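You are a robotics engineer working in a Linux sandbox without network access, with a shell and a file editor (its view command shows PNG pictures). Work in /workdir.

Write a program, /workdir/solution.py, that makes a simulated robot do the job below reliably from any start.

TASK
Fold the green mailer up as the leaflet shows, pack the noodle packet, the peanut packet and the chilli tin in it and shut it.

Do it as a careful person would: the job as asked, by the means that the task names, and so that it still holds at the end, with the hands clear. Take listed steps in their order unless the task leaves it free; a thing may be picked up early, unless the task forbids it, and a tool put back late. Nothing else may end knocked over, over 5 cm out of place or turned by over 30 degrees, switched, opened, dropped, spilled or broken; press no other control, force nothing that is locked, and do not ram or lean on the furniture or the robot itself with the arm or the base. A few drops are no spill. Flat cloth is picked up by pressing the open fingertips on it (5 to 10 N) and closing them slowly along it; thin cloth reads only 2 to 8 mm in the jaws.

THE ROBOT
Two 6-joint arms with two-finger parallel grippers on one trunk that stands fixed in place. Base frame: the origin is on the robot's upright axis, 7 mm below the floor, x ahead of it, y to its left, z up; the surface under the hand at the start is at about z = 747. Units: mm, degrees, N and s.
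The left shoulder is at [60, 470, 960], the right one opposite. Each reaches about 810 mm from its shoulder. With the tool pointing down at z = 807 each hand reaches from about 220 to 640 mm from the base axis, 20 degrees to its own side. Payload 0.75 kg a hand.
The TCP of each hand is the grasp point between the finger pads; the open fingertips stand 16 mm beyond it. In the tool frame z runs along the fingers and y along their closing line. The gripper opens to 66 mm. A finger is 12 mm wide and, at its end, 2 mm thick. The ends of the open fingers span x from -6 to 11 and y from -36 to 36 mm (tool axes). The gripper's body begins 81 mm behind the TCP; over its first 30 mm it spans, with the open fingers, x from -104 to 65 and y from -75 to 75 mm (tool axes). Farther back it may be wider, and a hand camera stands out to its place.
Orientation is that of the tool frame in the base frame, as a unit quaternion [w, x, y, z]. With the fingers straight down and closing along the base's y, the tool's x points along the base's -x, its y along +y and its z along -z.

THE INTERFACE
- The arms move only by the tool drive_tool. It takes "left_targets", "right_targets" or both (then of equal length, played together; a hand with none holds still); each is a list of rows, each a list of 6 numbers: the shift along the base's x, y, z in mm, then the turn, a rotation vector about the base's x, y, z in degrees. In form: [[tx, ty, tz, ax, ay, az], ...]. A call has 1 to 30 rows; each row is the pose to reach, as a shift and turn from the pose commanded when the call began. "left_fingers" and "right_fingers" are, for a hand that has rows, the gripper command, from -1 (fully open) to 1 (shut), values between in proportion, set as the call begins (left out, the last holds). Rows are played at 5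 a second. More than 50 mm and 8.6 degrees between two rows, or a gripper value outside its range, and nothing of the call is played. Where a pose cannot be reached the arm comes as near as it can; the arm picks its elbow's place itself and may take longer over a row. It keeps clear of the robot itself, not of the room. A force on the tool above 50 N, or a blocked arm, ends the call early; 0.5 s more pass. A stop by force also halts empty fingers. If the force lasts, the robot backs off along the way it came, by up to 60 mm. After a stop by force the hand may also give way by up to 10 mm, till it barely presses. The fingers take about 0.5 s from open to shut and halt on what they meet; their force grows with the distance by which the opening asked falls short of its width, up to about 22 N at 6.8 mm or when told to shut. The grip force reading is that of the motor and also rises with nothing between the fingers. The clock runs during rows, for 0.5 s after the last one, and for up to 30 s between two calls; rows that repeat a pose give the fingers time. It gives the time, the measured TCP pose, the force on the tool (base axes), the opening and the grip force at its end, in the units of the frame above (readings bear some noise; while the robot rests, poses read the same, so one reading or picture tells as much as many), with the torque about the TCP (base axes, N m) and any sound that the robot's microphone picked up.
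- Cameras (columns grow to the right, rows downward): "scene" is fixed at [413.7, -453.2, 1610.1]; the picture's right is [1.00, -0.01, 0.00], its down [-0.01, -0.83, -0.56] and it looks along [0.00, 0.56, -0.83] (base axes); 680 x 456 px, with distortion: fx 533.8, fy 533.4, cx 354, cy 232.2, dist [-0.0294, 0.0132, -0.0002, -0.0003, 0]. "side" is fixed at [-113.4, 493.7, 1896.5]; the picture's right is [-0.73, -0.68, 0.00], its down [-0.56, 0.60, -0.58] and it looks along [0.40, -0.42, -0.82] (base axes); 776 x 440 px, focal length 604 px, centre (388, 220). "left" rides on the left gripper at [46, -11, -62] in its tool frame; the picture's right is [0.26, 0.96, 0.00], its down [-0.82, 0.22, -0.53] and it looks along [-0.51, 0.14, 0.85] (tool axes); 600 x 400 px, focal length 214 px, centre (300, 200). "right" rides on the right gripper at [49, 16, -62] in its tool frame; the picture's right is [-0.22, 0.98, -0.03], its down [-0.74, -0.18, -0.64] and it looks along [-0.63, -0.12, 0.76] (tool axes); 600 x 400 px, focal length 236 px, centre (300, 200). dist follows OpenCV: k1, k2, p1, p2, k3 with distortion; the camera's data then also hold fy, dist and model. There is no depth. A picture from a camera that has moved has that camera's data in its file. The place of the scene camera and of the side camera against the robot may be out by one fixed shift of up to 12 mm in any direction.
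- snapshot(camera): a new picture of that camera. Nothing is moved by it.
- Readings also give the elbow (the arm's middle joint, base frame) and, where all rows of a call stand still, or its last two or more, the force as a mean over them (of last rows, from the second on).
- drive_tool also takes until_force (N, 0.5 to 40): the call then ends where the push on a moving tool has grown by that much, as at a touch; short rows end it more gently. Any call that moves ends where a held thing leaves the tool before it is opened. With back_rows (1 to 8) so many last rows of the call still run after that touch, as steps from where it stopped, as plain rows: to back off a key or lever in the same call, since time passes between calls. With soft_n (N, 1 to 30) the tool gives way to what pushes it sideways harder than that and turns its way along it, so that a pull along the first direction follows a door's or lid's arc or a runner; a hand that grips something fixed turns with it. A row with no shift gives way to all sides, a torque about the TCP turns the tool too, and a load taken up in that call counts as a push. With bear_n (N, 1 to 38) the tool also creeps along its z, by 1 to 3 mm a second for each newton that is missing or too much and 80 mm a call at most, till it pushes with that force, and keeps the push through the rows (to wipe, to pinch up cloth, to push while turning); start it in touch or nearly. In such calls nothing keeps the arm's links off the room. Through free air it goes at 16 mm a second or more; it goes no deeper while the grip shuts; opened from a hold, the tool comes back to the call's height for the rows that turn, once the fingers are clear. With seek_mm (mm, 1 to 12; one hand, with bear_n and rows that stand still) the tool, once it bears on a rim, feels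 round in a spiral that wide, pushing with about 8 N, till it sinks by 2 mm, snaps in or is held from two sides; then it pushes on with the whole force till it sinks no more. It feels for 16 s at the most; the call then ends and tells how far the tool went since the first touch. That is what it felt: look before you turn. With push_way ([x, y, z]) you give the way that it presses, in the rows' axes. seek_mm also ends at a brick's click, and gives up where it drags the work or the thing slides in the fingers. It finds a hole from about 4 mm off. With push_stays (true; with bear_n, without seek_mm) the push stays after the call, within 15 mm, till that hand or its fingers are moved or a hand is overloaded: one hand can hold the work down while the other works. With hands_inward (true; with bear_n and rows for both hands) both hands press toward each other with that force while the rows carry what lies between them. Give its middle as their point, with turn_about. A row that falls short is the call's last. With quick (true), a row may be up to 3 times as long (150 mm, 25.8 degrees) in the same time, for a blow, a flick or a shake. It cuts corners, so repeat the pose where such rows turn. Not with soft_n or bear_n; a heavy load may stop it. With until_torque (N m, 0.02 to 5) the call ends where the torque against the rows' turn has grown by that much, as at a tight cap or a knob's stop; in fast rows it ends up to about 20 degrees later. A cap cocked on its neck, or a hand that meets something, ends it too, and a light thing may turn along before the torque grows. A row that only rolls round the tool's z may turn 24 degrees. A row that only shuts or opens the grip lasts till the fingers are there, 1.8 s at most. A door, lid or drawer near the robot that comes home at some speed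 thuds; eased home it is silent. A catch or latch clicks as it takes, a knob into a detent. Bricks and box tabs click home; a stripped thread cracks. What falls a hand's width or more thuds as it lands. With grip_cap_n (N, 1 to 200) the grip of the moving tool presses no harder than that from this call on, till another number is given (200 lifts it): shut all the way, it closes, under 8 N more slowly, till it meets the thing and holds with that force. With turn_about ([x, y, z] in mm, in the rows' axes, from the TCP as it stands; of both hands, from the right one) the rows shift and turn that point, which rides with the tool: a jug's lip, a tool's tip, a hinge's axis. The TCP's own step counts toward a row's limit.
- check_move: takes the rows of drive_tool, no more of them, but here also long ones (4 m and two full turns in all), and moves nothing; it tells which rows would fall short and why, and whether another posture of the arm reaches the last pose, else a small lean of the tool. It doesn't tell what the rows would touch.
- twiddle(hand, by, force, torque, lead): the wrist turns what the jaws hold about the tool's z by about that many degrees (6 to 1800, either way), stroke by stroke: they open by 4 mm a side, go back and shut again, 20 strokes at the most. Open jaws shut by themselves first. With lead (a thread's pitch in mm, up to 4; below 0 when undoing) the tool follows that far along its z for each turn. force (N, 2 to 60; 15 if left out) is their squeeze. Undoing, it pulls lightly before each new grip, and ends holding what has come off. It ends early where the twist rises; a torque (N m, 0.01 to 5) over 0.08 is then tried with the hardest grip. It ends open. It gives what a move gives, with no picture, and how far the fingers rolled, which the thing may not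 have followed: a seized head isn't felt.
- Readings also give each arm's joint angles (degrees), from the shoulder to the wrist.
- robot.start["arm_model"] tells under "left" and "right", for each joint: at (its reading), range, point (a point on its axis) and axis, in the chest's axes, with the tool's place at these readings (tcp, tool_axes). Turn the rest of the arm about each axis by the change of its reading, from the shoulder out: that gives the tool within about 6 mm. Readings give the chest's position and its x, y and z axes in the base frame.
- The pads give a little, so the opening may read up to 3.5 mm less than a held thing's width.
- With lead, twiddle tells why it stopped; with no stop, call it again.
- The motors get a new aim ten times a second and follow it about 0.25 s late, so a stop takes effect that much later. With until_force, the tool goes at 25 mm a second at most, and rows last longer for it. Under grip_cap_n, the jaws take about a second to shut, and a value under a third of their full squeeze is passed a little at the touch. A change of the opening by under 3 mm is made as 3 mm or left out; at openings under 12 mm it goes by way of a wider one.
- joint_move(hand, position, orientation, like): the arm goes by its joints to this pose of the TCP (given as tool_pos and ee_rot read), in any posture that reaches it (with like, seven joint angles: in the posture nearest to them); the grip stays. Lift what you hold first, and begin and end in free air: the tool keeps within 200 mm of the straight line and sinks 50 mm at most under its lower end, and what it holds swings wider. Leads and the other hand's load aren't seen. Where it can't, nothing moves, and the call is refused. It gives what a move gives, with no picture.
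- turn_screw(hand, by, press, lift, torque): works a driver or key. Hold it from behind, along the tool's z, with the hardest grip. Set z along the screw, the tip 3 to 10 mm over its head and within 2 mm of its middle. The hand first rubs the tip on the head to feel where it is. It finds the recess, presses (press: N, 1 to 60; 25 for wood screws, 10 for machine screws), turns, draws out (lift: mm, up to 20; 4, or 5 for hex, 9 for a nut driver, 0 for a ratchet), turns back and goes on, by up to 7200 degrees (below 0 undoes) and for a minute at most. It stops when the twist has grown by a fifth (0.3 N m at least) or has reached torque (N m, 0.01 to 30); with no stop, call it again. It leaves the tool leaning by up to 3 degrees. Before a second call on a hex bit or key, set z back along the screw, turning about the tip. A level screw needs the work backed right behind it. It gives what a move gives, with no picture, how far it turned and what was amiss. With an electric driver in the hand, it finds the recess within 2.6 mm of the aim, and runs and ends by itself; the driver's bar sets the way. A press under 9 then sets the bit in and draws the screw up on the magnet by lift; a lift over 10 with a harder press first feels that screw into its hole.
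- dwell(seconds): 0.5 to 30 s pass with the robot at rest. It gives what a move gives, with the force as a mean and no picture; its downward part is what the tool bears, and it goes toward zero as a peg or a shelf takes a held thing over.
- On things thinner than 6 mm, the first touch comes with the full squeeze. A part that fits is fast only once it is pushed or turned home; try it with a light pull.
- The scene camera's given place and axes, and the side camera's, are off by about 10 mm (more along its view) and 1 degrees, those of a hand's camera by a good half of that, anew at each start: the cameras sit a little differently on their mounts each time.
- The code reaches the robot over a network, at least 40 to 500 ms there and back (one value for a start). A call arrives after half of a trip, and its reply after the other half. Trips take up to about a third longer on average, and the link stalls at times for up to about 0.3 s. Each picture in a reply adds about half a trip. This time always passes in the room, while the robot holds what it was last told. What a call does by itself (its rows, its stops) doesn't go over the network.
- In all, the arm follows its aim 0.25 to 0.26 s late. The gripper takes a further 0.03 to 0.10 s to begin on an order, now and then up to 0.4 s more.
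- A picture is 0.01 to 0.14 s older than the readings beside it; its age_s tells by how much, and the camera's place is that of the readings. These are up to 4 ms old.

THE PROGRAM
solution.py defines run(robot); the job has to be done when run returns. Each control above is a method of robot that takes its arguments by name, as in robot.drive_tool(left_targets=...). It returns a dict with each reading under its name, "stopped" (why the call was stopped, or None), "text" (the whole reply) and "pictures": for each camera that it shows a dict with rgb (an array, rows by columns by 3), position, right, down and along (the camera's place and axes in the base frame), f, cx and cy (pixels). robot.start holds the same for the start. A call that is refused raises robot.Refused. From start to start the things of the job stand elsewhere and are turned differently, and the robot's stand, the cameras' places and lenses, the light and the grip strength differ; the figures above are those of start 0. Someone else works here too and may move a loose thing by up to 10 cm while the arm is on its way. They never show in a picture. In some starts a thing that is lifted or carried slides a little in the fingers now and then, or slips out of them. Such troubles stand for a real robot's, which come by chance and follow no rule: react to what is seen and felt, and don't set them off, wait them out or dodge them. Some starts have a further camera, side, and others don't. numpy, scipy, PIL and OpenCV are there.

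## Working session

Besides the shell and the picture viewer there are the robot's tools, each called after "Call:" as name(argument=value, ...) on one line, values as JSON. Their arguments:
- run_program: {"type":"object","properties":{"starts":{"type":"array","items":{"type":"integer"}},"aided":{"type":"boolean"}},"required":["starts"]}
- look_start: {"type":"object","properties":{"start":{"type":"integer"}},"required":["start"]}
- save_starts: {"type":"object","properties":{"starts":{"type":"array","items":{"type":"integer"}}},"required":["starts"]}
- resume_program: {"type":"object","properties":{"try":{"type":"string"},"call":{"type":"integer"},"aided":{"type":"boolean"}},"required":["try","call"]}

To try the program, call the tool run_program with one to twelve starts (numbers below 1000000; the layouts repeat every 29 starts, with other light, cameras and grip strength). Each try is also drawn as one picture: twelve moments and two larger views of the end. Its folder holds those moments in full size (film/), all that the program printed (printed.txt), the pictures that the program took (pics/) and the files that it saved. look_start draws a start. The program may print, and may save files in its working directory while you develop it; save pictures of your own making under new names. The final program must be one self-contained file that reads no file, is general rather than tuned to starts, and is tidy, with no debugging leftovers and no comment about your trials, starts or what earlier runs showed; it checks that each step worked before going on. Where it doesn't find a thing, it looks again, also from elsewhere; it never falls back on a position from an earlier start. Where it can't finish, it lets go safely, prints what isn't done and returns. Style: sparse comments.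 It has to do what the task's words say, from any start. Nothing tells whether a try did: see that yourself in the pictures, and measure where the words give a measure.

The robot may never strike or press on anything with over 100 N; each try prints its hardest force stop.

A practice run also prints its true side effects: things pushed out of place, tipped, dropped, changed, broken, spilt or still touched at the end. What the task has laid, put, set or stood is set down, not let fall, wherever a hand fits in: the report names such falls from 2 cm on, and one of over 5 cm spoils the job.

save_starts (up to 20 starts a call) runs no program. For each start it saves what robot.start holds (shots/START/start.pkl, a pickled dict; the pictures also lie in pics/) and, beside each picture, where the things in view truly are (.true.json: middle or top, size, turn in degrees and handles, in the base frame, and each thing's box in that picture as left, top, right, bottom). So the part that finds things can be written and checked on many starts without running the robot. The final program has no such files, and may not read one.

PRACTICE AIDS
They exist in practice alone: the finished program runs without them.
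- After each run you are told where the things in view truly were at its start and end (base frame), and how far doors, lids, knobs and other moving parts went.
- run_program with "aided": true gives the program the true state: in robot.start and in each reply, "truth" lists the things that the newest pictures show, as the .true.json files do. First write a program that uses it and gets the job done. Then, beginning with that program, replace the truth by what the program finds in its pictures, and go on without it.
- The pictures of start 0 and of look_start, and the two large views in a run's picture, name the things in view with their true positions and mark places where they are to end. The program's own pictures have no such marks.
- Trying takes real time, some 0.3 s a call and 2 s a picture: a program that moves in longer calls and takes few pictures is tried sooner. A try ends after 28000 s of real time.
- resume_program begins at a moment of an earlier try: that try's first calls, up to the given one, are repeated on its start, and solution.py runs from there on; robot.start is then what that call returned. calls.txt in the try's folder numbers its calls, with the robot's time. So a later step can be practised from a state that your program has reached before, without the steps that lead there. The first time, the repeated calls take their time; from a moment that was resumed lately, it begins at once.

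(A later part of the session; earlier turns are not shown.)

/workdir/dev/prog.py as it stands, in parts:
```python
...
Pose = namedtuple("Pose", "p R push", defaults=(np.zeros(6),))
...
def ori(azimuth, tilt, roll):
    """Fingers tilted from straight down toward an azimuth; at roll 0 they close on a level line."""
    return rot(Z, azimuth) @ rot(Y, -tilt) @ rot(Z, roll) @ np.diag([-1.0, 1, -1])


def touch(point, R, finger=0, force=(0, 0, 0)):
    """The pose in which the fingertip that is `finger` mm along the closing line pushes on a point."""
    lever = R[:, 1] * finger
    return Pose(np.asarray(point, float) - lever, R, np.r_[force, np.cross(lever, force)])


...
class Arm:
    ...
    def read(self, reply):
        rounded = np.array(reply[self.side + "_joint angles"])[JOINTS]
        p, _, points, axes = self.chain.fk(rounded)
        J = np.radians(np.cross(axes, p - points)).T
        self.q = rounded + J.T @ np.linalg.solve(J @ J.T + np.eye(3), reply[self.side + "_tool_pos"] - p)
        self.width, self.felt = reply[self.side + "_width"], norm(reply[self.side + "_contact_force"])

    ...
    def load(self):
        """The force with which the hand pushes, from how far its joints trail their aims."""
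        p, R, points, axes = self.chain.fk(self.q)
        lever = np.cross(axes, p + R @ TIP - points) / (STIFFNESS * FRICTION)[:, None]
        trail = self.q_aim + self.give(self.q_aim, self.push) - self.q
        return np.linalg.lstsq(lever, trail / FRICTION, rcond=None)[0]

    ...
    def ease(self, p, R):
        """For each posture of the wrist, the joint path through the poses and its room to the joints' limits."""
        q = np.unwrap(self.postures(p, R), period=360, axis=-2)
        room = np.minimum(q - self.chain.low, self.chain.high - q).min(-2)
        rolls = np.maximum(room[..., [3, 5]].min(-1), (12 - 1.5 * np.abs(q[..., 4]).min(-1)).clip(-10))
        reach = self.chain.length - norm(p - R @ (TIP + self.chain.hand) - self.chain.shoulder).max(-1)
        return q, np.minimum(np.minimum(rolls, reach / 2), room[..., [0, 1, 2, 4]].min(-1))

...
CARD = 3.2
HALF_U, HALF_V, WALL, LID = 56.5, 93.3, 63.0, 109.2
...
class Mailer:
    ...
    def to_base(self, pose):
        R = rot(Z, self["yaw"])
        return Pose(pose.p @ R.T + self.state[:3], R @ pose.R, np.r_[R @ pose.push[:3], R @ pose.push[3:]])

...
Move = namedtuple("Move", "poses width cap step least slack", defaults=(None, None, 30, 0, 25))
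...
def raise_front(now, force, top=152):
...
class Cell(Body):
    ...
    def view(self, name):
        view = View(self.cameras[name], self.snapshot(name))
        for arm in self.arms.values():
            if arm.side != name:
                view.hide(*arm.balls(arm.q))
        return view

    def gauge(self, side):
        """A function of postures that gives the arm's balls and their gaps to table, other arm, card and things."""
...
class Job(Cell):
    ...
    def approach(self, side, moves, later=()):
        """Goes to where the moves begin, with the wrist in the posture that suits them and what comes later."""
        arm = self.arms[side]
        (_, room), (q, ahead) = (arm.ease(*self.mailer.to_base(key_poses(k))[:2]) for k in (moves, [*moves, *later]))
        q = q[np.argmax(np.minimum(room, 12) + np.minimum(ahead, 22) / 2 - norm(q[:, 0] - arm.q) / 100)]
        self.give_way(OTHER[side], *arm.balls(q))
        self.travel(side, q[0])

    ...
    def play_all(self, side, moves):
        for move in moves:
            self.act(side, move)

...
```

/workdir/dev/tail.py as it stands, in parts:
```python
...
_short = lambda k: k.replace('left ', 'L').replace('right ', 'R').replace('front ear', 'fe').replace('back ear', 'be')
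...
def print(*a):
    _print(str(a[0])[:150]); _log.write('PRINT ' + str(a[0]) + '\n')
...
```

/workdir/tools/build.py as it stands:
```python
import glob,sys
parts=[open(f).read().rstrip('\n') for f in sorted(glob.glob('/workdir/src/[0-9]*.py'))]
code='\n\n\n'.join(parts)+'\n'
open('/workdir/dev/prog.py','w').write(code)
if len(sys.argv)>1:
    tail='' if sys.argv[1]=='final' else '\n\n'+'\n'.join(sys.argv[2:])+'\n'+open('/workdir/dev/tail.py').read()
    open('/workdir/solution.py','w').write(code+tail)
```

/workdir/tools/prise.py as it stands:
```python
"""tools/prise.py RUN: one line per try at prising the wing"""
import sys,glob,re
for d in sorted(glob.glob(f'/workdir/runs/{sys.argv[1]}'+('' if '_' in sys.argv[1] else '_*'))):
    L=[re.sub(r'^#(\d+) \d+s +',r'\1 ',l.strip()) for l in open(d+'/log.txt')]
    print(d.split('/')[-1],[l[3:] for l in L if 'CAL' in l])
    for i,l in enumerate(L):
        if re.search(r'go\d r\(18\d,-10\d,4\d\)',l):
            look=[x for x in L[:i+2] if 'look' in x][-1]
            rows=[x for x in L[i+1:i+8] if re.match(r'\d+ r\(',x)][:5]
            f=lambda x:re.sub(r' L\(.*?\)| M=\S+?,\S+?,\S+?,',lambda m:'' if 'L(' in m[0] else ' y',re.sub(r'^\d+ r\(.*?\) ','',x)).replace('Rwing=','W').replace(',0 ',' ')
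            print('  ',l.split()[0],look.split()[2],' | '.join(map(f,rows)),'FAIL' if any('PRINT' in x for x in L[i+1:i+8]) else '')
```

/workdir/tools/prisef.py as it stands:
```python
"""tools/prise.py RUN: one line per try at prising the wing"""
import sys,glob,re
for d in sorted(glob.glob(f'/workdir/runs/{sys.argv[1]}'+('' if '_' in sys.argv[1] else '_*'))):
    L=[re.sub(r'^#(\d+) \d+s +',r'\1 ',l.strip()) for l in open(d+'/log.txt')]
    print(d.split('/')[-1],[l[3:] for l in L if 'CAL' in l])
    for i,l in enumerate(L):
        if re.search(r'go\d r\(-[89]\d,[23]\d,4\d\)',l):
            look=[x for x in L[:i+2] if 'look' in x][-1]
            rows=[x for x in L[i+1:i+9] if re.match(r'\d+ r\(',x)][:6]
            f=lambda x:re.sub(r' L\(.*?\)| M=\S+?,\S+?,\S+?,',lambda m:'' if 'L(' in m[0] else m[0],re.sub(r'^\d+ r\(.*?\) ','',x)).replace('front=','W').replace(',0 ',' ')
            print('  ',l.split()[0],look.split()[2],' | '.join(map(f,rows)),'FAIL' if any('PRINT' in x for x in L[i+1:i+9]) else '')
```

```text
truly, parts that move: green mailer right outer wall turns from 90 (shut) to 0 (open) degrees: -0 at the start, -0.4 to 90.5 on the way, 89.6 at the end; green mailer back wall turns from 90 (shut) to 0 (open) degrees: -0 at the start, -0.4 to 91.2 on the way, 91.1 at the end; green mailer right back ear turns from 90 (shut) to 0 (open) degrees: 0 at the start, -14.3 to 172 on the way, 89.5 at the end; green mailer right wall top turns from 90 (shut) to 0 (open) degrees: 0 at the start, -0.3 to 99.2 on the way, 87.7 at the end; green mailer front wall turns from 90 (shut) to 0 (open) degrees: 0 at the start, 0 to 149.9 on the way, 89.2 at the end; green mailer right front ear turns from 90 (shut) to 0 (open) degrees: -0 at the start, -29.2 to 172 on the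 way, 89.5 at the end; green mailer right inner wall turns from 90 (shut) to 0 (open) degrees: 0 at the start, -0.3 to 106.5 on the way, 91.6 at the end; green mailer lid turns from 90 (shut) to 0 (open) degrees: -0 at the start, -20 to 91.2 on the way, 77.2 at the end
no side camera
folding the front: the right hand was held off its way
shutting the lid: the right hand was held off its way
marks 0:0 1:48 2:166 3:240 4:363 5:424 6:479 7:550 8:606 9:666 sim 1181 real 1843

start 95: the program ran to its end; ended at 1306 s after 817 calls; force stops 0; side effects: goods board was pushed out of place; picture: runs/167_start95/film.png
truly, at the start (base frame, mm): green mailer middle [435.0, -279.0, 747.0], turned -98.0 degrees; noodle packet middle [402.0, 5.0, 764.0], turned -175.0 degrees; green mailer inside top [439.0, -279.0, 749.0], turned -98.0 degrees; peanut packet middle [404.0, 108.0, 763.0], turned -27.0 degrees; chilli tin middle [361.0, 186.0, 763.0], turned -172.0 degrees; small goods board middle [375.0, 113.0, 750.0], turned 5.0 degrees; green mailer right outer wall middle [417.0, -402.0, 747.0], turned to -0.0 degrees (shut 90.0, open 0.0); green mailer front wall middle [348.0, -266.0, 747.0], turned to 0.0 degrees (shut 90.0, open 0.0); green mailer right front ear middle [333.0, -380.0, 747.0], turned to -0.0 degrees (shut 90.0, open 0.0); green mailer back wall middle [522.0, -291.0, 747.0], turned to -0.0 degrees (shut 90.0, open 0.0); green mailer right wall top middle [412.0, -437.0, 747.0], turned to 0.0 degrees (shut 90.0, open 0.0); green mailer right back ear middle [504.0, -405.0, 747.0], turned to 0.0 degrees (shut 90.0, open 0.0); green mailer right inner wall middle [407.0, -471.0, 747.0], turned to 0.0 degrees (shut 90.0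, open 0.0); green mailer left outer wall middle [453.0, -155.0, 747.0], turned to -0.0 degrees (shut 90.0, open 0.0); green mailer left front ear middle [366.0, -152.0, 747.0], turned to -0.0 degrees (shut 90.0, open 0.0); green mailer left inner wall middle [463.0, -86.0, 747.0], turned to 0.0 degrees (shut 90.0, open 0.0)
truly, at the end (base frame, mm): green mailer middle [395.0, -161.0, 747.0], turned -95.0 degrees; noodle packet middle [403.0, -169.0, 777.0], turned -99.0 degrees; green mailer inside top [399.0, -161.0, 749.0], turned -95.0 degrees; peanut packet middle [407.0, -135.0, 758.0], turned -9.0 degrees; chilli tin middle [398.0, -201.0, 758.0], turned 142.0 degrees; green mailer right wall top middle [387.0, -251.0, 811.0], turned to 81.4 degrees (shut 90.0, open 0.0); green mailer right outer wall middle [387.0, -254.0, 779.0], turned to 89.6 degrees (shut 90.0, open 0.0); green mailer right inner wall middle [387.0, -247.0, 780.0], turned to 97.8 degrees (shut 90.0, open 0.0); green mailer right lid wing middle [389.0, -241.0, 785.0], turned to 94.9 degrees (shut 90.0, open 0.0); small goods board middle [350.0, 218.0, 750.0], turned 27.0 degrees; green mailer lid middle [396.0, -161.0, 808.0], turned to 91.4 degrees (shut 90.0, open 0.0); green mailer front wall middle [339.0, -156.0, 779.0], turned to 89.4 degrees (shut 90.0, open 0.0); green mailer tuck flap middle [342.0, -156.0, 778.0], turned to 88.2 degrees (shut 90.0, open 0.0); green mailer back wall middle [451.0, -166.0, 779.0], turned to 91.0 degrees (shut 90.0, open 0.0); napkin middle [621.0, 264.0, 760.0], its own corners [[651.0, 308.0, 764.0], [716.0, 186.0, 753.0], [567.0, 204.0, 746.0], [523.0, 346.0, 746.0]], 25% lying open; green mailer left wall top middle [403.0, -71.0, 810.0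], turned to 94.9 degrees (shut 90.0, open 0.0)
truly, parts that move: green mailer right outer wall turns from 90 (shut) to 0 (open) degrees: -0 at the start, -0.3 to 90.4 on the way, 89.6 at the end; green mailer front wall turns from 90 (shut) to 0 (open) degrees: 0 at the start, 0 to 155.5 on the way, 89.4 at the end; green mailer right front ear turns from 90 (shut) to 0 (open) degrees: -0 at the start, -55.1 to 172 on the way, 89.5 at the end; green mailer back wall turns from 90 (shut) to 0 (open) degrees: -0 at the start, -0.1 to 91.2 on the way, 91 at the end; green mailer right wall top turns from 90 (shut) to 0 (open) degrees: 0 at the start, 0 to 99.5 on the way, 81.4 at the end; green mailer right back ear turns from 90 (shut) to 0 (open) degrees: 0 at the start, -27.8 to 172 on the way, 89.5 at the end; green mailer right inner wall turns from 90 (shut) to 0 (open) degrees: 0 at the start, -0.2 to 109.8 on the way, 97.8 at the end; green mailer left outer wall turns from 90 (shut) to 0 (open) degrees: -0 at the start, -1.2 to 90.5 on the way, 89.6 at the end
marks 0:0 1:45 2:204 3:311 4:512 5:561 6:630 7:708 8:777 9:812 sim 1306 real 2057
```

```bash
cd /workdir && for n in 124 108 144 119; do echo == $n; sed -n '/STEP 8/,$p' runs/167_start$n/log.txt | grep -v " go[0-9]" | sed 's/ \(noodle\|peanut\|chilli\|small\|napkin\|mailer\) \?=[^ ]*//g' | cut -c1-130 | tail -n $([ $n = 144 ] && echo 48 || echo 17); done
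```

```text
== 124
#949 1718s   l(30,87,72) e(2,-1,3) L(0,0,-0) w0
#950 1719s   l(29,88,69) e(-1,1,-3) L(1,-2,-14) w0
#952 1719s look (401,-145,746,-0) d(0,0,0,0) err(0,0,0,0)
#954 1723s   r(60,-1,198) e(0,-1,-2) L(-2,-1,2) w58
#955 1726s   r(28,0,143) e(0,0,3) L(1,1,-4) w58 lid=9 tuck=114
#956 1727s   r(24,-1,142) e(2,-1,0) L(-2,-1,-0) w43 tuck=120
#957 1732s   r(-29,0,81) e(-1,0,1) L(2,2,0) w43 M=391,-150,747,-1,0 lid=64
#958 1735s !  stopped in row 12 (right hand): the held thing left the tool; the commanded pose is now the measured one lid=75 tuck
#959 1736s   r(-39,1,73) e(0,1,0) L(0,0,-1) w42 lid=83 tuck=96
#960 1738s   r(-39,1,63) e(0,1,-2) L(-2,-2,-9) w41 lid=91 tuck=88
#961 1740s   l(29,89,67) e(0,0,0) L(1,-1,0) w0
#962 1741s   l(29,105,83) e(0,1,-5) L(-2,2,2) w0
#963 1742s   r(-41,-1,160) e(-1,-2,-3) L(-3,-3,5) w42 M=388,-153,747,-2,0 lid=84 tuck=95
#966 1744s look (397,-150,746,-2) d(-5,-5,0,-2) err(0,0,0,1) lid:84/84 tuck:90/95
#967 1746s   l(29,112,80) e(-2,0,-3) L(2,-3,0) w0
#968 1747s   l(29,127,96) e(1,0,-5) L(-3,4,2) w0
PRINT marks 0:0 1:46 2:417 3:490 4:680 5:730 6:798 7:873 8:934 9:966 sim 1752 real 2586
== 108
#562 970s   l(29,88,70) e(1,0,1) L(-1,1,-0) w0
#563 971s   l(28,88,68) e(-1,0,-3) L(-1,1,-13) w0 M=372,-69,732,-9,0
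#565 971s look (368,-68,730,-9) d(0,-4,0,-1) err(1,1,0,1)
#568 977s   r(57,0,199) e(0,0,-1) L(-1,-1,0) w58
#569 980s   r(28,0,144) e(-1,0,5) L(3,6,-8) w58 lid=10 tuck=112
#570 982s   r(25,0,144) e(4,0,2) L(0,1,-1) w43 M=367,-67,732,-10,0 lid=7 tuck=124
#571 986s   r(-31,4,84) e(-2,4,5) L(1,0,-2) w43 lid=62 tuck=121
#572 988s !  stopped in row 8 (right hand): the held thing left the tool; the commanded pose is now the measured one lid=77 tuck=1
#573 989s   r(-41,3,75) e(-2,3,2) L(-1,-3,-0) w41 lid=82 tuck=97
#574 991s   r(-42,2,63) e(-3,2,-2) L(0,-2,-11) w42 lid=91 tuck=88
#575 992s   l(28,92,68) e(2,0,1) L(0,0,-1) w0
#576 993s   l(31,109,86) e(3,2,-3) L(1,-1,1) w0
#577 995s   r(-42,2,162) e(0,0,-2) L(2,4,-2) w42 M=366,-70,732,-10,0 lid=81 tuck=97
#580 996s look (362,-70,730,-10) d(-6,-2,0,-1) err(1,0,0,1) lid:86/81 tuck:90/97
#581 998s   l(33,116,80) e(-1,3,-5) L(3,-3,-0) w0
#582 999s   l(36,134,100) e(3,3,-2) L(2,-3,1) w0
PRINT marks 0:0 1:46 2:146 3:189 4:313 5:357 6:411 7:488 8:554 9:580 sim 1003 real 1586
== 144
#606 1080s STEP 8 shutting the lid
#606 1080s PLACE (404,-90,747,-12)
#608 1086s   l(3,91,46) e(1,0,-0) L(-3,2,-16) w9 M=402,-94,747,-11,0
#609 1087s   l(3,90,46) e(0,0,-0) L(-2,2,-17) w9
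#611 1087s look (406,-91,747,-11) d(1,0,0,1) err(0,-1,0,-1)
#612 1089s   l(3,91,47) e(0,0,1) L(3,-2,-3) w9
#613 1091s   l(-39,121,116) e(1,0,-0) L(-4,3,1) w28
#617 1097s look (407,-91,747,-11) d(1,0,0,-0) err(0,0,0,0)
#618 1099s   l(28,88,71) e(0,-1,2) L(-1,1,1) w0
#619 1101s   l(25,85,69) e(-3,-2,-3) L(0,1,-14) w0 M=404,-92,747,-11,0 Ltop=95 Linner=86
#621 1101s look (407,-88,747,-11) d(1,3,0,0) err(0,0,0,-0)
#623 1105s   r(64,-1,199) e(1,-1,-2) L(3,4,-1) w58
#624 1108s   r(29,1,144) e(1,1,4) L(1,2,-5) w59 back=91 lid=8 tuck=112
#625 1109s   r(25,1,143) e(4,1,2) L(-2,-2,-0) w44 tuck=119
#626 1114s   r(25,-8,126) e(54,-8,47) L(-12,4,-20) w49 F34 M=386,-89,747,-19,0 tuck=144
PRINT shutting the lid: the right hand was held off its way
#627 1115s   r(-5,-7,170) e(-1,0,-1) L(2,3,-2) w66 M=385,-87,747,-20,0 lid=2 tuck=80
#628 1117s   l(18,78,69) e(0,1,-0) L(2,-2,-13) w0
#632 1120s look (388,-84,747,-20) d(-19,4,0,-9) err(-1,-1,0,-0) lid:1/2 tuck:79/80
#632 1120s PLACE (403,-96,747,-11)
#636 1128s   r(2,-90,45) e(0,0,0) L(2,4,-5) w30
#637 1130s   r(2,-89,46) e(0,1,1) L(1,2,-3) w9
#638 1131s   r(2,-90,46) e(0,0,0) L(-1,-2,0) w9
#639 1133s   l(26,83,71) e(1,0,3) L(0,0,-2) w0
#640 1134s   l(25,99,93) e(1,2,1) L(1,-1,-1) w0
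#641 1134s look (388,-84,747,-20) d(0,0,0,0) err(-1,-1,0,-0)
#641 1134s PLACE (401,-93,747,-11)
#643 1139s   r(1,-92,45) e(0,-1,0) L(-1,-1,-1) w9 M=397,-98,747,-12,0
#644 1139s look (400,-95,747,-11) d(-1,-2,0,-0) err(0,-1,0,0)
#646 1142s   l(27,89,71) e(-1,0,2) L(2,-2,-1) w0
#647 1144s   l(24,86,70) e(-3,-3,-1) L(1,0,-14) w0
#648 1146s   r(2,-90,45) e(0,0,-0) L(0,0,-1) w9
#649 1148s   r(-41,-119,116) e(0,1,1) L(-1,-1,1) w28 lid=-0
#650 1148s look (400,-95,747,-11) d(0,0,0,-0) err(-1,-1,0,0)
#654 1155s   r(48,0,188) e(0,0,0) L(-1,-1,-1) w58
#655 1158s   r(28,1,142) e(0,1,2) L(3,4,-6) w58 lid=8 tuck=114
#656 1159s   r(25,1,140) e(4,1,-1) L(-3,-3,1) w43 tuck=122
#657 1163s   r(-25,1,88) e(4,1,9) L(1,2,-7) w43 M=395,-97,747,-12,0 lid=58
#658 1166s !  stopped in row 8 (right hand): the held thing left the tool; the commanded pose is now the measured one lid=76 tuck=
#659 1167s   r(-40,1,74) e(-1,1,2) L(0,-1,-1) w42 lid=82 tuck=97
#660 1169s   r(-40,1,63) e(-1,1,-2) L(-2,-4,-8) w42 lid=91 tuck=88
#661 1170s   l(23,84,69) e(0,-1,1) L(3,-2,-2) w0
#662 1171s   l(26,100,88) e(3,1,-3) L(1,-1,0) w0
#663 1173s   r(-39,-1,158) e(1,-1,-4) L(-2,-3,4) w42 M=394,-100,747,-13,0 lid=77 tuck=100
#666 1174s look (397,-97,747,-12) d(-3,-2,0,-1) err(-1,-1,0,0) lid:77/77 tuck:91/100
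#667 1176s   l(26,105,88) e(0,0,0) L(1,-1,-1) w0
#668 1177s   l(27,122,105) e(1,2,-3) L(-2,1,2) w0
PRINT marks 0:0 1:48 2:166 3:240 4:363 5:424 6:479 7:550 8:606 9:666 sim 1181 real 1843
== 119
#521 851s   l(29,88,70) e(1,0,1) L(0,0,0) w0
#522 852s   l(28,88,70) e(-1,0,-1) L(0,0,-15) w0
#525 852s look (366,-65,749,-13) d(0,0,0,0) err(1,0,0,-0)
#527 857s   r(61,1,201) e(-1,1,-0) L(-1,-2,1) w58
#528 859s   r(28,1,144) e(-1,1,4) L(2,3,-5) w59 lid=10 tuck=111
#529 861s   r(23,1,143) e(2,1,2) L(-1,-1,-0) w42 tuck=118
#530 864s   r(-31,2,82) e(-2,2,2) L(1,0,-2) w42 lid=65 tuck=114
#531 866s !  stopped in row 5 (right hand): the held thing left the tool; the commanded pose is now the measured one lid=67 tuck=1
#532 867s   r(-40,1,72) e(-1,1,-0) L(-2,-6,3) w42 lid=83 tuck=96
#533 869s   r(-41,1,62) e(-2,1,-3) L(-3,-9,-5) w42 lid=91 tuck=88
#534 871s   l(27,88,70) e(0,0,0) L(4,-3,-4) w0
#535 871s   l(27,104,88) e(0,1,-3) L(-1,1,1) w0
#536 873s   r(-45,-2,158) e(-4,-3,-4) L(-2,-6,6) w42 M=362,-69,749,-13,0
#540 874s look (362,-69,749,-14) d(-3,-4,0,-0) err(0,0,0,-0) lid:86/91 tuck:87/88
#541 877s   l(28,109,84) e(-1,1,-3) L(0,0,2) w0
#542 878s   l(27,127,101) e(-1,3,-4) L(0,-1,2) w0
PRINT marks 0:0 1:49 2:145 3:175 4:266 5:309 6:376 7:453 8:512 9:540 sim 882 real 1370
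```

```bash
cd /workdir && cat > tools/lids.py <<'E'
import sys,re,glob
for f in sorted(sum([glob.glob(f'/workdir/runs/{r}*/log.txt') for r in sys.argv[1:]],[])):
    L=open(f).read()
    if 'STEP 8' not in L:continue
    a,b=L.split('STEP 8')[:2];v=lambda k,s:[int(x) for x in re.findall(r' %s=(-?\d+)'%k,s)]
    last=lambda k,s:(v(k,s) or ['-'])[-1]
    print(f[14:-8].replace('start',''),'lid0',last('lid',a),'w',last('Lwing',a),last('Rwing',a),'tuck',last('tuck',a),*v('tuck',b),'lid',last('lid',L))
E
python3 tools/lids.py 157 160 164 167; grep -h "tuck flap\|lid" shots/500/pics/000_scene.true.json | head -3 | cut -c1-200; python3 - <<'E'
import json
d=json.load(open('/workdir/shots/500/pics/000_scene.true.json'))
for t in (d if isinstance(d,list) else [v for v in d.values() if isinstance(v,list)][0]):
    if 'lid' in t['name'] or 'tuck' in t['name'] or t['name']=='green mailer':print(t)
E
```

```text
157_12 lid0 -1 w 95 95 tuck 57 111 117 114 104 97 88 lid 91
157_18 lid0 -2 w 95 95 tuck 58 112 119 103 97 88 lid 91
157_2 lid0 1 w 96 96 tuck 58 112 115 98 88 lid 92
157_20 lid0 -2 w 96 96 tuck 57 111 119 116 98 88 lid 91
157_26 lid0 0 w 96 96 tuck 57 112 115 110 97 88 lid 92
157_27 lid0 -2 w 95 96 tuck 58 113 118 116 104 98 88 lid 91
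157_28 lid0 -1 w 96 96 tuck 57 112 118 114 104 97 88 lid 91
160_25 lid0 1 w 96 96 tuck 58 112 118 114 102 97 88 lid 91
160_37 lid0 0 w 95 96 tuck 58 112 119 97 88 lid 91
160_45 lid0 0 w 96 96 tuck 57 111 117 104 98 88 lid 91
160_57 lid0 -2 w 95 94 tuck 57 111 117 120 96 88 lid 91
160_58 lid0 -2 w 96 96 tuck 57 110 119 112 96 88 lid 92
160_59 lid0 0 w 96 96 tuck 57 111 114 103 96 88 lid 91
160_65 lid0 1 w 96 96 tuck 57 111 118 115 98 88 lid 91
160_68 lid0 -1 w 95 95 tuck 58 110 118 116 104 99 88 lid 91
164_100 lid0 -2 w 95 95 tuck 57 110 117 114 100 88 lid 91
164_105 lid0 -2 w 95 95 tuck 58 113 121 118 98 88 lid 91
164_109 lid0 0 w 96 96 tuck 58 111 118 115 104 98 88 lid 91
164_110 lid0 -2 w 95 95 tuck 58 111 116 97 88 lid 91
164_115 lid0 -1 w 96 96 tuck 57 110 115 112 104 97 88 lid 91
164_89 lid0 0 w 96 96 tuck 58 112 119 103 98 88 lid 91
164_90 lid0 1 w 95 96 tuck 57 112 118 116 103 96 88 lid 91
164_95 lid0 0 w 95 95 tuck 58 111 117 114 104 97 88 lid 91
164_96 lid0 -2 w 96 95 tuck 58 112 119 117 103 96 88 lid 91
167_108 lid0 0 w 95 95 tuck 57 112 124 121 100 97 88 97 lid 81
167_119 lid0 1 w 95 95 tuck 57 111 118 114 104 96 88 lid 91
167_120 lid0 0 w 96 96 tuck 57 112 119 103 96 88 lid 91
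167_121 lid0 -1 w 95 95 tuck 57 112 118 115 98 88 lid 91
167_124 lid0 -2 w 95 95 tuck 57 114 120 101 96 88 95 lid 84
167_129 lid0 0 w 95 95 tuck 58 109 116 114 99 88 lid 91
167_132 lid0 -1 w 95 95 tuck 57 107 114 104 97 88 lid 91
167_134 lid0 -2 w 95 96 tuck 58 112 117 114 104 98 88 lid 91
167_138 lid0 -1 w 95 95 tuck 58 110 116 98 88 lid 91
167_144 lid0 0 w 95 96 tuck 57 112 119 144 80 114 122 101 97 88 100 lid 77
167_95 lid0 0 w 95 95 tuck 58 113 120 103 97 88 lid 91
{"time_s": 0.0, "things": [{"name": "green mailer", "centre": [318.0, -106.0, 739.0], "size": [186.0, 113.0, 3.0], "yaw": -94.0, "tilt": 0, "foot_top_z": [738.0, 741.0], "box": [323, 215, 388, 276]}, 
{'name': 'green mailer', 'centre': [318.0, -106.0, 739.0], 'size': [186.0, 113.0, 3.0], 'yaw': -94.0, 'tilt': 0, 'foot_top_z': [738.0, 741.0], 'box': [323, 215, 388, 276]}
{'name': 'green mailer lid', 'centre': [493.0, -117.0, 739.0], 'moves': 'turns', 'axis': [-0.06, -1.0, 0.0], 'pivot': [438.0, -113.0, 739.0], 'now': -0.0, 'shut_open': [90.0, 0.0], 'box': [250, 207, 315, 260]}
```

```bash
cd /workdir && cat > dev/t.py <<'E'
def TRY(j):
    def rep(k):
        j.view('scene'); print(f"{k}: " + ' '.join(f"{_short(n)} {j.A[n]:.1f}" for n in ('lid','tuck','back','front','right wing')))
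    def above(up, down=0, u=-25):
        return touch((u, 0, WALL + CARD / 2 + up), ori(90, 0, 0), 0, -down * Z)
    j.holder=None
    j.approach('right',[Move([above(70)],0)]); rep('before')
    for name,hold,ups in (('fast',3,(10,60)),('slow',3,(1,2,3,5,7,10,14,20,60)),('long',60,(10,60)),('longslow',60,(1,2,3,5,7,10,14,20,60))):
        j.play_all('right',[Move([above(60)]*2+[above(10)],0,step=10),Move([above(0,d) for d in (0,4,8)+(12,)*hold],step=6)]); rep('down')
        j.play_all('right',[Move([above(u) for u in ups])]); rep(name)
E
python3 tools/build.py dev "RESUME=('167',8)" "$(cat dev/t.py)"
```

```text
(no output)
```

Call:
resume_program(try="167_start108", call=580, aided=true)

```text
start 108: the program ran to its end; ended at 1046 s after 26 calls; force stops 0; side effects: none; picture: runs/168_start108/film.png
truly, at the start (base frame, mm): green mailer middle [397.0, -257.0, 732.0], turned -81.0 degrees; noodle packet middle [386.0, 111.0, 748.0], turned 131.0 degrees; green mailer inside top [401.0, -256.0, 733.0], turned -81.0 degrees; peanut packet middle [475.0, 126.0, 746.0], turned -68.0 degrees; chilli tin middle [561.0, 100.0, 747.0], turned 75.0 degrees; green mailer left front ear middle [294.0, -156.0, 732.0], turned to -0.0 degrees (shut 90.0, open 0.0); green mailer left outer wall middle [378.0, -133.0, 732.0], turned to -0.0 degrees (shut 90.0, open 0.0); green mailer left wall top middle [373.0, -99.0, 732.0], turned to 0.0 degrees (shut 90.0, open 0.0); green mailer front wall middle [310.0, -270.0, 732.0], turned to 0.0 degrees (shut 90.0, open 0.0); green mailer left inner wall middle [368.0, -65.0, 732.0], turned to 0.0 degrees (shut 90.0, open 0.0); green mailer left back ear middle [465.0, -130.0, 732.0], turned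 to 0.0 degrees (shut 90.0, open 0.0); green mailer back wall middle [484.0, -243.0, 732.0], turned to -0.0 degrees (shut 90.0, open 0.0); small goods board middle [478.0, 117.0, 734.0], turned -92.0 degrees; green mailer right front ear middle [328.0, -383.0, 732.0], turned to -0.0 degrees (shut 90.0, open 0.0); green mailer right outer wall middle [416.0, -380.0, 732.0], turned to -0.0 degrees (shut 90.0, open 0.0); green mailer left lid wing middle [554.0, -126.0, 732.0], turned to 0.0 degrees (shut 90.0, open 0.0)
truly, at the end (base frame, mm): green mailer middle [369.0, -76.0, 732.0], turned -98.0 degrees; noodle packet middle [375.0, -82.0, 761.0], turned 79.0 degrees; green mailer inside top [373.0, -77.0, 733.0], turned -98.0 degrees; peanut packet middle [381.0, -49.0, 741.0], turned -8.0 degrees; chilli tin middle [370.0, -116.0, 742.0], turned 62.0 degrees; green mailer left wall top middle [382.0, 13.0, 795.0], turned to 80.9 degrees (shut 90.0, open 0.0); green mailer left back ear middle [413.0, 9.0, 761.0], turned to 89.5 degrees (shut 90.0, open 0.0); green mailer left outer wall middle [382.0, 16.0, 764.0], turned to 89.6 degrees (shut 90.0, open 0.0); green mailer lid middle [370.0, -76.0, 792.0], turned to 91.3 degrees (shut 90.0, open 0.0); green mailer left lid wing middle [382.0, 3.0, 769.0], turned to 94.8 degrees (shut 90.0, open 0.0); green mailer left inner wall middle [381.0, 9.0, 765.0], turned to 98.4 degrees (shut 90.0, open 0.0); green mailer left front ear middle [350.0, 17.0, 762.0], turned to 89.7 degrees (shut 90.0, open 0.0); green mailer front wall middle [313.0, -68.0, 763.0], turned to 89.3 degrees (shut 90.0, open 0.0); green mailer tuck flap middle [316.0, -69.0, 762.0], turned to 88.3 degrees (shut 90.0, open 0.0); green mailer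 right wall top middle [356.0, -166.0, 795.0], turned to 86.8 degrees (shut 90.0, open 0.0); small goods board middle [478.0, 117.0, 734.0], turned -92.0 degrees
truly, parts that move: green mailer left front ear turns from 90 (shut) to 0 (open) degrees: -0 at the start, -33 to 172 on the way, 89.7 at the end; green mailer left outer wall turns from 90 (shut) to 0 (open) degrees: -0 at the start, -0.1 to 92.1 on the way, 89.6 at the end; green mailer left wall top turns from 90 (shut) to 0 (open) degrees: 0 at the start, 0 to 90.5 on the way, 80.9 at the end; green mailer front wall turns from 90 (shut) to 0 (open) degrees: 0 at the start, 0 to 144.6 on the way, 89.3 at the end; green mailer left inner wall turns from 90 (shut) to 0 (open) degrees: 0 at the start, 0 to 118.2 on the way, 98.4 at the end; green mailer left back ear turns from 90 (shut) to 0 (open) degrees: 0 at the start, -9.3 to 172 on the way, 89.5 at the end; green mailer back wall turns from 90 (shut) to 0 (open) degrees: -0 at the start, -0.1 to 91.2 on the way, 91.1 at the end; green mailer right front ear turns from 90 (shut) to 0 (open) degrees: -0 at the start, -13 to 172 on the way, 89.5 at the end
before: lid 87.2 tuck 92.3 back 90.9 front 89.2 Rwing 94.8
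down: lid 91.3 tuck 88.3 back 91.1 front 89.3 Rwing 94.8
fast: lid 91.3 tuck 88.3 back 91.1 front 89.3 Rwing 94.8
down: lid 91.3 tuck 88.2 back 91.1 front 89.3 Rwing 94.8
slow: lid 91.3 tuck 88.2 back 91.1 front 89.3 Rwing 94.8
down: lid 91.4 tuck 88.2 back 91.1 front 89.3 Rwing 94.8
long: lid 91.3 tuck 88.3 back 91.1 front 89.3 Rwing 94.8
down: lid 91.4 tuck 88.2 back 91.1 front 89.3 Rwing 94.8
longslow: lid 91.3 tuck 88.3 back 91.1 front 89.3 Rwing 94.8
marks 0:0 1:46 2:146 3:189 4:313 5:357 6:411 7:488 8:580 9:606 sim 1046 real 64
```

```bash
cd /workdir && sed -n '/STEP 2/,$p' runs/167_start139/log.txt | cut -c1-130 | head -50; python3 tools/prisef.py $(ls runs | grep ^167) 2>&1 | cut -c1-200 | head -40
```

```text
#149 233s STEP 2 raising the front wall
#149 233s CREASE front
#149 233s PLACE (404,-211,735,13)
#154 244s   go5 r(63,-165,106) e(0,0,0) L(0,0,-1) w66
#155 246s   r(77,-68,103) e(-1,2,-0) L(-2,-3,2) w66
#156 247s   r(77,-69,103) e(-1,1,-0) L(0,-1,1) w38
#157 249s   r(76,-69,101) e(-1,0,-2) L(0,0,1) w11 Rwing=16
#158 250s   l(-18,143,7) e(1,-2,1) L(-2,4,-2) w63 Rwing=7
#159 251s   l(-19,152,34) e(0,-1,-1) L(-2,4,0) w63
#161 251s look (335,-199,735,-3) d(-1,-1,0,0) err(0,1,0,0)
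#161 251s PLACE (404,-203,735,10)
#163 259s   r(76,-70,100) e(-1,0,0) L(2,1,-0) w2 M=398,-206,736,11,0
#165 259s look (401,-205,735,11) d(-3,-2,0,1) err(0,1,0,-0)
#167 263s   go2 l(16,114,33) e(-2,0,2) L(3,-8,-2) w63
#168 264s   l(19,114,7) e(1,0,2) L(-1,2,-1) w40
#169 266s   l(19,114,6) e(0,1,-1) L(0,-1,-13) w40
#170 267s   l(20,113,6) e(1,-1,0) L(-1,3,-28) w40 F37
#171 269s   r(78,-70,100) e(-1,0,0) L(1,0,-1) w2
#172 271s   r(80,-160,143) e(-1,-1,-0) L(1,0,-1) w28 Rwing=17
#174 271s look (401,-206,735,11) d(0,-1,0,-0) err(-1,1,0,-1)
#177 277s   go3 r(-90,29,44) e(0,-1,-0) L(-2,-1,1) w28
#178 279s   r(-93,29,3) e(-2,-1,-1) L(2,1,-5) w66
#179 284s   r(-91,28,5) e(-2,-2,-2) L(6,2,-2) w53 M=400,-207,736,11,0 front=3
#180 286s   r(-91,30,3) e(0,0,-1) L(-2,-2,1) w66 front=1
#181 288s   r(-91,28,2) e(-2,-2,-2) L(4,0,-2) w48 M=403,-206,736,12,0
#182 292s   r(-70,29,51) e(8,-1,4) L(3,2,-1) w22 M=406,-205,736,13,0
PRINT folding the front: the fingers lost their hold
#183 294s   r(-83,30,104) e(0,2,-0) L(2,1,-2) w52
#184 295s   l(22,114,6) e(0,0,-0) L(-3,9,-24) w40 F45
#185 297s   go1 r(-219,7,274) e(0,-1,-0) L(0,1,1) w52
#188 297s look (409,-206,735,13) d(8,1,0,2) err(0,1,0,-0) front:0/0
#189 300s   go1 r(-91,30,44) e(-1,0,-0) L(-3,-2,3) w52
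#190 302s   r(-90,27,3) e(0,-3,-1) L(-2,0,0) w66
#191 304s   r(-90,26,2) e(-1,-4,-2) L(3,1,-5) w58
#192 308s   r(-66,27,53) e(12,-3,6) L(0,0,1) w22 M=417,-202,736,17,0
PRINT folding the front: the fingers lost their hold
#193 310s   r(-81,26,105) e(-1,-1,-1) L(-4,-2,5) w52
#194 311s   l(22,113,6) e(0,-1,-0) L(0,1,-27) w39 F44
#196 314s   go2 r(-275,-13,309) e(0,-2,-1) L(-1,1,4) w52
#199 314s look (421,-203,735,17) d(11,2,0,4) err(0,0,0,-0) front:1/1
#201 319s   go2 r(-92,29,43) e(-1,-1,-1) L(3,2,-5) w52
#202 322s   r(-91,28,3) e(-1,-2,-1) L(-2,0,-3) w66
#203 324s   r(-92,27,2) e(-3,-3,-2) L(5,2,-6) w52 M=419,-204,736,17,0
#204 328s   r(-67,27,53) e(11,-3,7) L(1,0,2) w24 M=432,-199,736,23,0 back=76
PRINT folding the front: the fingers lost their hold
#205 330s   r(-79,26,108) e(1,-1,1) L(4,3,-5) w54
#206 331s   l(20,109,6) e(0,-2,0) L(-1,5,-24) w40 F45 M=433,-201,736,23,0
#207 333s   go1 r(-230,13,278) e(0,1,1) L(1,0,1) w54
#210 333s look (436,-201,735,23) d(15,3,0,7) err(0,0,0,0) front:0/0
#211 336s   go1 r(-92,30,43) e(-1,0,-1) L(1,0,1) w54
167_start108 ['CAL bias -4.8 -0.3 -2.0 -0.6']
   177 (420,-194,730,10) e(-2,-3,0) w66 | e(-3,-1,-2) w53 | e(-2,-1,0) w66 | e(-2,-2,-0) w55 | e(-3,-1,-1) w54 M=427,-194,735,11,2 W35 | e(3,-1,2) w41 M=429,-193,732,11 W73 
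```

```bash
cd /workdir && cat > /tmp/a.py <<'E'
import sys;sys.path[:0]=['/workdir/tools']
from spot import *
for run,n in (('167_start139',177),):
    j=load(run,n);a=j.arms['right'];g=j.gauge('right');print(a.q,j.arms['left'].q)
    for dv in (0,20,35,48):
        mv=raise_front(0,8);o=[]
        for m in mv:
            P=Pose(np.array([p.p+dv*V for p in m.poses]),np.array([p.R for p in m.poses]))
            q,room=a.ease(*j.mailer.to_base(P)[:2]);gap=g(q[0],m.width or 40)[1]
            o.append(f"arm{gap[...,1].min():.0f}(b{gap[...,1].min(0).argmin()}) pl{gap[...,3].min():.0f} r{room.max():.0f}")
        print(dv,' | '.join(o))
E
python3 /tmp/a.py; grep -B4 -A6 "front: the right hand was held" runs/167_start1{20,29,38,44}/log.txt | cut -d- -f2- | grep -v " go\| l(" | cut -c1-110
```

```text
[ 52.3  20.1 119.8 -10.7  35.7 -43.4] [ 55.1  55.8  69.5  38.7  21.8 -52.3]
0 arm38(b30) pl31 r44 | arm36(b30) pl33 r43 | arm36(b30) pl32 r43 | arm50(b20) pl36 r51 | arm22(b30) pl58 r43 | arm25(b30) pl59 r43
20 arm30(b30) pl28 r42 | arm28(b30) pl30 r42 | arm28(b30) pl29 r42 | arm34(b20) pl32 r49 | arm12(b30) pl54 r41 | arm16(b30) pl56 r42
35 arm27(b30) pl25 r41 | arm25(b30) pl27 r41 | arm25(b30) pl26 r41 | arm23(b20) pl30 r48 | arm3(b20) pl52 r40 | arm3(b20) pl53 r41
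48 arm27(b30) pl23 r40 | arm25(b30) pl25 r40 | arm25(b30) pl24 r40 | arm15(b20) pl28 r47 | arm-9(b20) pl50 r39 | arm-9(b20) pl51 r40
#173 340s   r(-93,29,4) e(-3,-1,-0) L(1,0,-4) w66
#174 342s   r(-91,29,3) e(-2,-1,-1) L(4,0,-3) w54 front=0
#175 347s   r(-80,28,44) e(-2,-2,-2) L(8,2,1) w54 front=35
#176 350s   r(-68,29,58) e(-14,-1,1) L(31,15,-24) w52 F42 front=53
runs/167_start120/log.txt:PRINT folding the front: the right hand was held off its way
#177 351s   r(-81,31,111) e(1,3,-0) L(-6,-6,5) w66 front=24
#182 355s look (377,-239,743,8) d(1,-1,0,0) err(0,-1,0,0) front:23/24
#182 355s PLACE (390,-190,743,42)
-
#158 263s   r(-92,29,1) e(-1,-1,-3) L(0,0,-1) w66
#159 265s   r(-90,29,1) e(-2,-1,-3) L(3,0,-3) w57 front=-0
#160 270s   r(-72,28,50) e(6,-2,3) L(0,-1,-2) w40 front=6
#161 271s   r(-45,26,61) e(9,-4,4) L(3,2,-1) w22
runs/167_start129/log.txt:PRINT folding the front: the right hand was held off its way
#162 273s   r(-60,26,117) e(-2,0,3) L(4,3,-2) w52
#166 275s look (423,-189,746,7) d(1,0,0,1) err(1,0,-1,0) front:5/6
#168 280s   r(-93,27,2) e(-2,-3,-2) L(-1,-1,-1) w66
-
#158 271s   r(-92,29,3) e(-1,-1,-1) L(-3,-3,3) w66
#159 273s   r(-90,28,2) e(-1,-2,-2) L(2,-2,-1) w58 front=0
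#160 277s   r(-80,28,45) e(-2,-2,-2) L(8,3,2) w56 front=36
#161 280s   r(-66,28,59) e(-12,-2,2) L(26,17,-24) w54 F37 front=55
runs/167_start138/log.txt:PRINT folding the front: the right hand was held off its way
#162 281s   r(-79,28,113) e(1,0,1) L(1,2,-1) w66 front=24
#166 284s look (384,-198,731,4) d(0,0,0,0) err(0,-2,0,1) front:24/24
#166 284s PLACE (420,-195,731,14)
-
#194 357s   r(-89,29,3) e(0,-1,-1) L(4,1,-6) w59
#195 361s   r(-80,29,45) e(-2,-1,-2) L(10,3,-4) w54 front=36
#196 363s   r(-57,29,61) e(-3,-1,4) L(18,7,-15) w54 M=461,-194,747,11,0 front=58
#198 372s   r(-18,7,6) e(-16,-23,-23) L(19,9,-13) w36 M=535,-155,747,33,0 back=73 front=0 Lbe=-4 noodle=477,15
runs/167_start144/log.txt:PRINT folding the front: the right hand was held off its way
#199 373s   r(-34,7,59) e(2,0,1) L(1,1,-0) w66 front=10
#203 377s look (533,-158,747,30) d(76,36,0,20) err(0,0,0,0) front:9/10 back:67/72
#203 377s PLACE (523,-154,747,38)
```

Call:
resume_program(try="167_start144", call=666, aided=true)

```text
start 144: the program ran to its end; ended at 1230 s after 26 calls; force stops 0; side effects: none; picture: runs/169_start144/film.png
truly, at the start (base frame, mm): green mailer middle [452.0, -203.0, 747.0], turned -127.0 degrees; noodle packet middle [480.0, 137.0, 762.0], turned -133.0 degrees; green mailer inside top [455.0, -205.0, 748.0], turned -127.0 degrees; peanut packet middle [571.0, 129.0, 761.0], turned -131.0 degrees; chilli tin middle [640.0, 174.0, 762.0], turned 149.0 degrees; green mailer right outer wall middle [377.0, -303.0, 747.0], turned to -0.0 degrees (shut 90.0, open 0.0); green mailer back wall middle [522.0, -255.0, 747.0], turned to -0.0 degrees (shut 90.0, open 0.0); green mailer right back ear middle [452.0, -347.0, 747.0], turned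 to 0.0 degrees (shut 90.0, open 0.0); green mailer right wall top middle [356.0, -331.0, 747.0], turned to 0.0 degrees (shut 90.0, open 0.0); green mailer front wall middle [381.0, -150.0, 747.0], turned to 0.0 degrees (shut 90.0, open 0.0); green mailer right front ear middle [313.0, -243.0, 747.0], turned to -0.0 degrees (shut 90.0, open 0.0); green mailer right inner wall middle [335.0, -358.0, 747.0], turned to 0.0 degrees (shut 90.0, open 0.0); green mailer lid middle [591.0, -307.0, 747.0], turned to -0.0 degrees (shut 90.0, open 0.0); green mailer right lid wing middle [529.0, -392.0, 747.0], turned to 0.0 degrees (shut 90.0, open 0.0); green mailer left outer wall middle [526.0, -103.0, 747.0], turned to -0.0 degrees (shut 90.0, open 0.0); green mailer left back ear middle [590.0, -162.0, 747.0], turned to 0.0 degrees (shut 90.0, open 0.0)
truly, at the end (base frame, mm): green mailer middle [395.0, -107.0, 747.0], turned -102.0 degrees; noodle packet middle [400.0, -117.0, 775.0], turned -103.0 degrees; green mailer inside top [399.0, -108.0, 748.0], turned -102.0 degrees; peanut packet middle [411.0, -85.0, 757.0], turned 175.0 degrees; chilli tin middle [393.0, -152.0, 757.0], turned 134.0 degrees; green mailer left wall top middle [414.0, -19.0, 810.0], turned to 94.4 degrees (shut 90.0, open 0.0); green mailer left outer wall middle [415.0, -15.0, 779.0], turned to 89.6 degrees (shut 90.0, open 0.0); green mailer left back ear middle [444.0, -25.0, 777.0], turned to 89.5 degrees (shut 90.0, open 0.0); green mailer left lid wing middle [413.0, -29.0, 785.0], turned to 94.8 degrees (shut 90.0, open 0.0); green mailer left inner wall middle [413.0, -22.0, 779.0], turned to 85.0 degrees (shut 90.0, open 0.0); green mailer lid middle [395.0, -107.0, 808.0], turned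 to 91.3 degrees (shut 90.0, open 0.0); green mailer left front ear middle [383.0, -12.0, 777.0], turned to 89.5 degrees (shut 90.0, open 0.0); green mailer tuck flap middle [342.0, -95.0, 777.0], turned to 88.3 degrees (shut 90.0, open 0.0); green mailer front wall middle [339.0, -94.0, 778.0], turned to 89.3 degrees (shut 90.0, open 0.0); green mailer right wall top middle [375.0, -195.0, 810.0], turned to 87.7 degrees (shut 90.0, open 0.0); green mailer back wall middle [449.0, -119.0, 779.0], turned to 91.1 degrees (shut 90.0, open 0.0)
truly, parts that move: green mailer right outer wall turns from 90 (shut) to 0 (open) degrees: -0 at the start, -0.4 to 90.5 on the way, 89.6 at the end; green mailer back wall turns from 90 (shut) to 0 (open) degrees: -0 at the start, -0.4 to 91.2 on the way, 91.1 at the end; green mailer right back ear turns from 90 (shut) to 0 (open) degrees: 0 at the start, -14.3 to 172 on the way, 89.5 at the end; green mailer right wall top turns from 90 (shut) to 0 (open) degrees: 0 at the start, -0.3 to 99.2 on the way, 87.7 at the end; green mailer front wall turns from 90 (shut) to 0 (open) degrees: 0 at the start, 0 to 149.9 on the way, 89.3 at the end; green mailer right front ear turns from 90 (shut) to 0 (open) degrees: -0 at the start, -29.2 to 172 on the way, 89.5 at the end; green mailer right inner wall turns from 90 (shut) to 0 (open) degrees: 0 at the start, -0.3 to 106.5 on the way, 92.5 at the end; green mailer lid turns from 90 (shut) to 0 (open) degrees: -0 at the start, -20 to 91.4 on the way, 91.3 at the end
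before: lid 77.2 tuck 99.8 back 91.1 front 89.2 Rwing 95.3
down: lid 91.3 tuck 88.3 back 91.2 front 89.2 Rwing 95.3
fast: lid 78.9 tuck 98.8 back 91.2 front 89.3 Rwing 95.3
down: lid 91.3 tuck 88.2 back 91.1 front 89.3 Rwing 95.3
slow: lid 79.3 tuck 98.5 back 91.1 front 89.3 Rwing 95.3
down: lid 91.4 tuck 88.2 back 91.1 front 89.3 Rwing 95.3
long: lid 91.1 tuck 88.5 back 91.0 front 89.3 Rwing 95.3
down: lid 91.4 tuck 88.2 back 91.1 front 89.3 Rwing 95.3
longslow: lid 91.3 tuck 88.3 back 91.1 front 89.3 Rwing 95.3
marks 0:0 1:48 2:166 3:240 4:363 5:424 6:479 7:550 8:666 9:692 sim 1230 real 72
```

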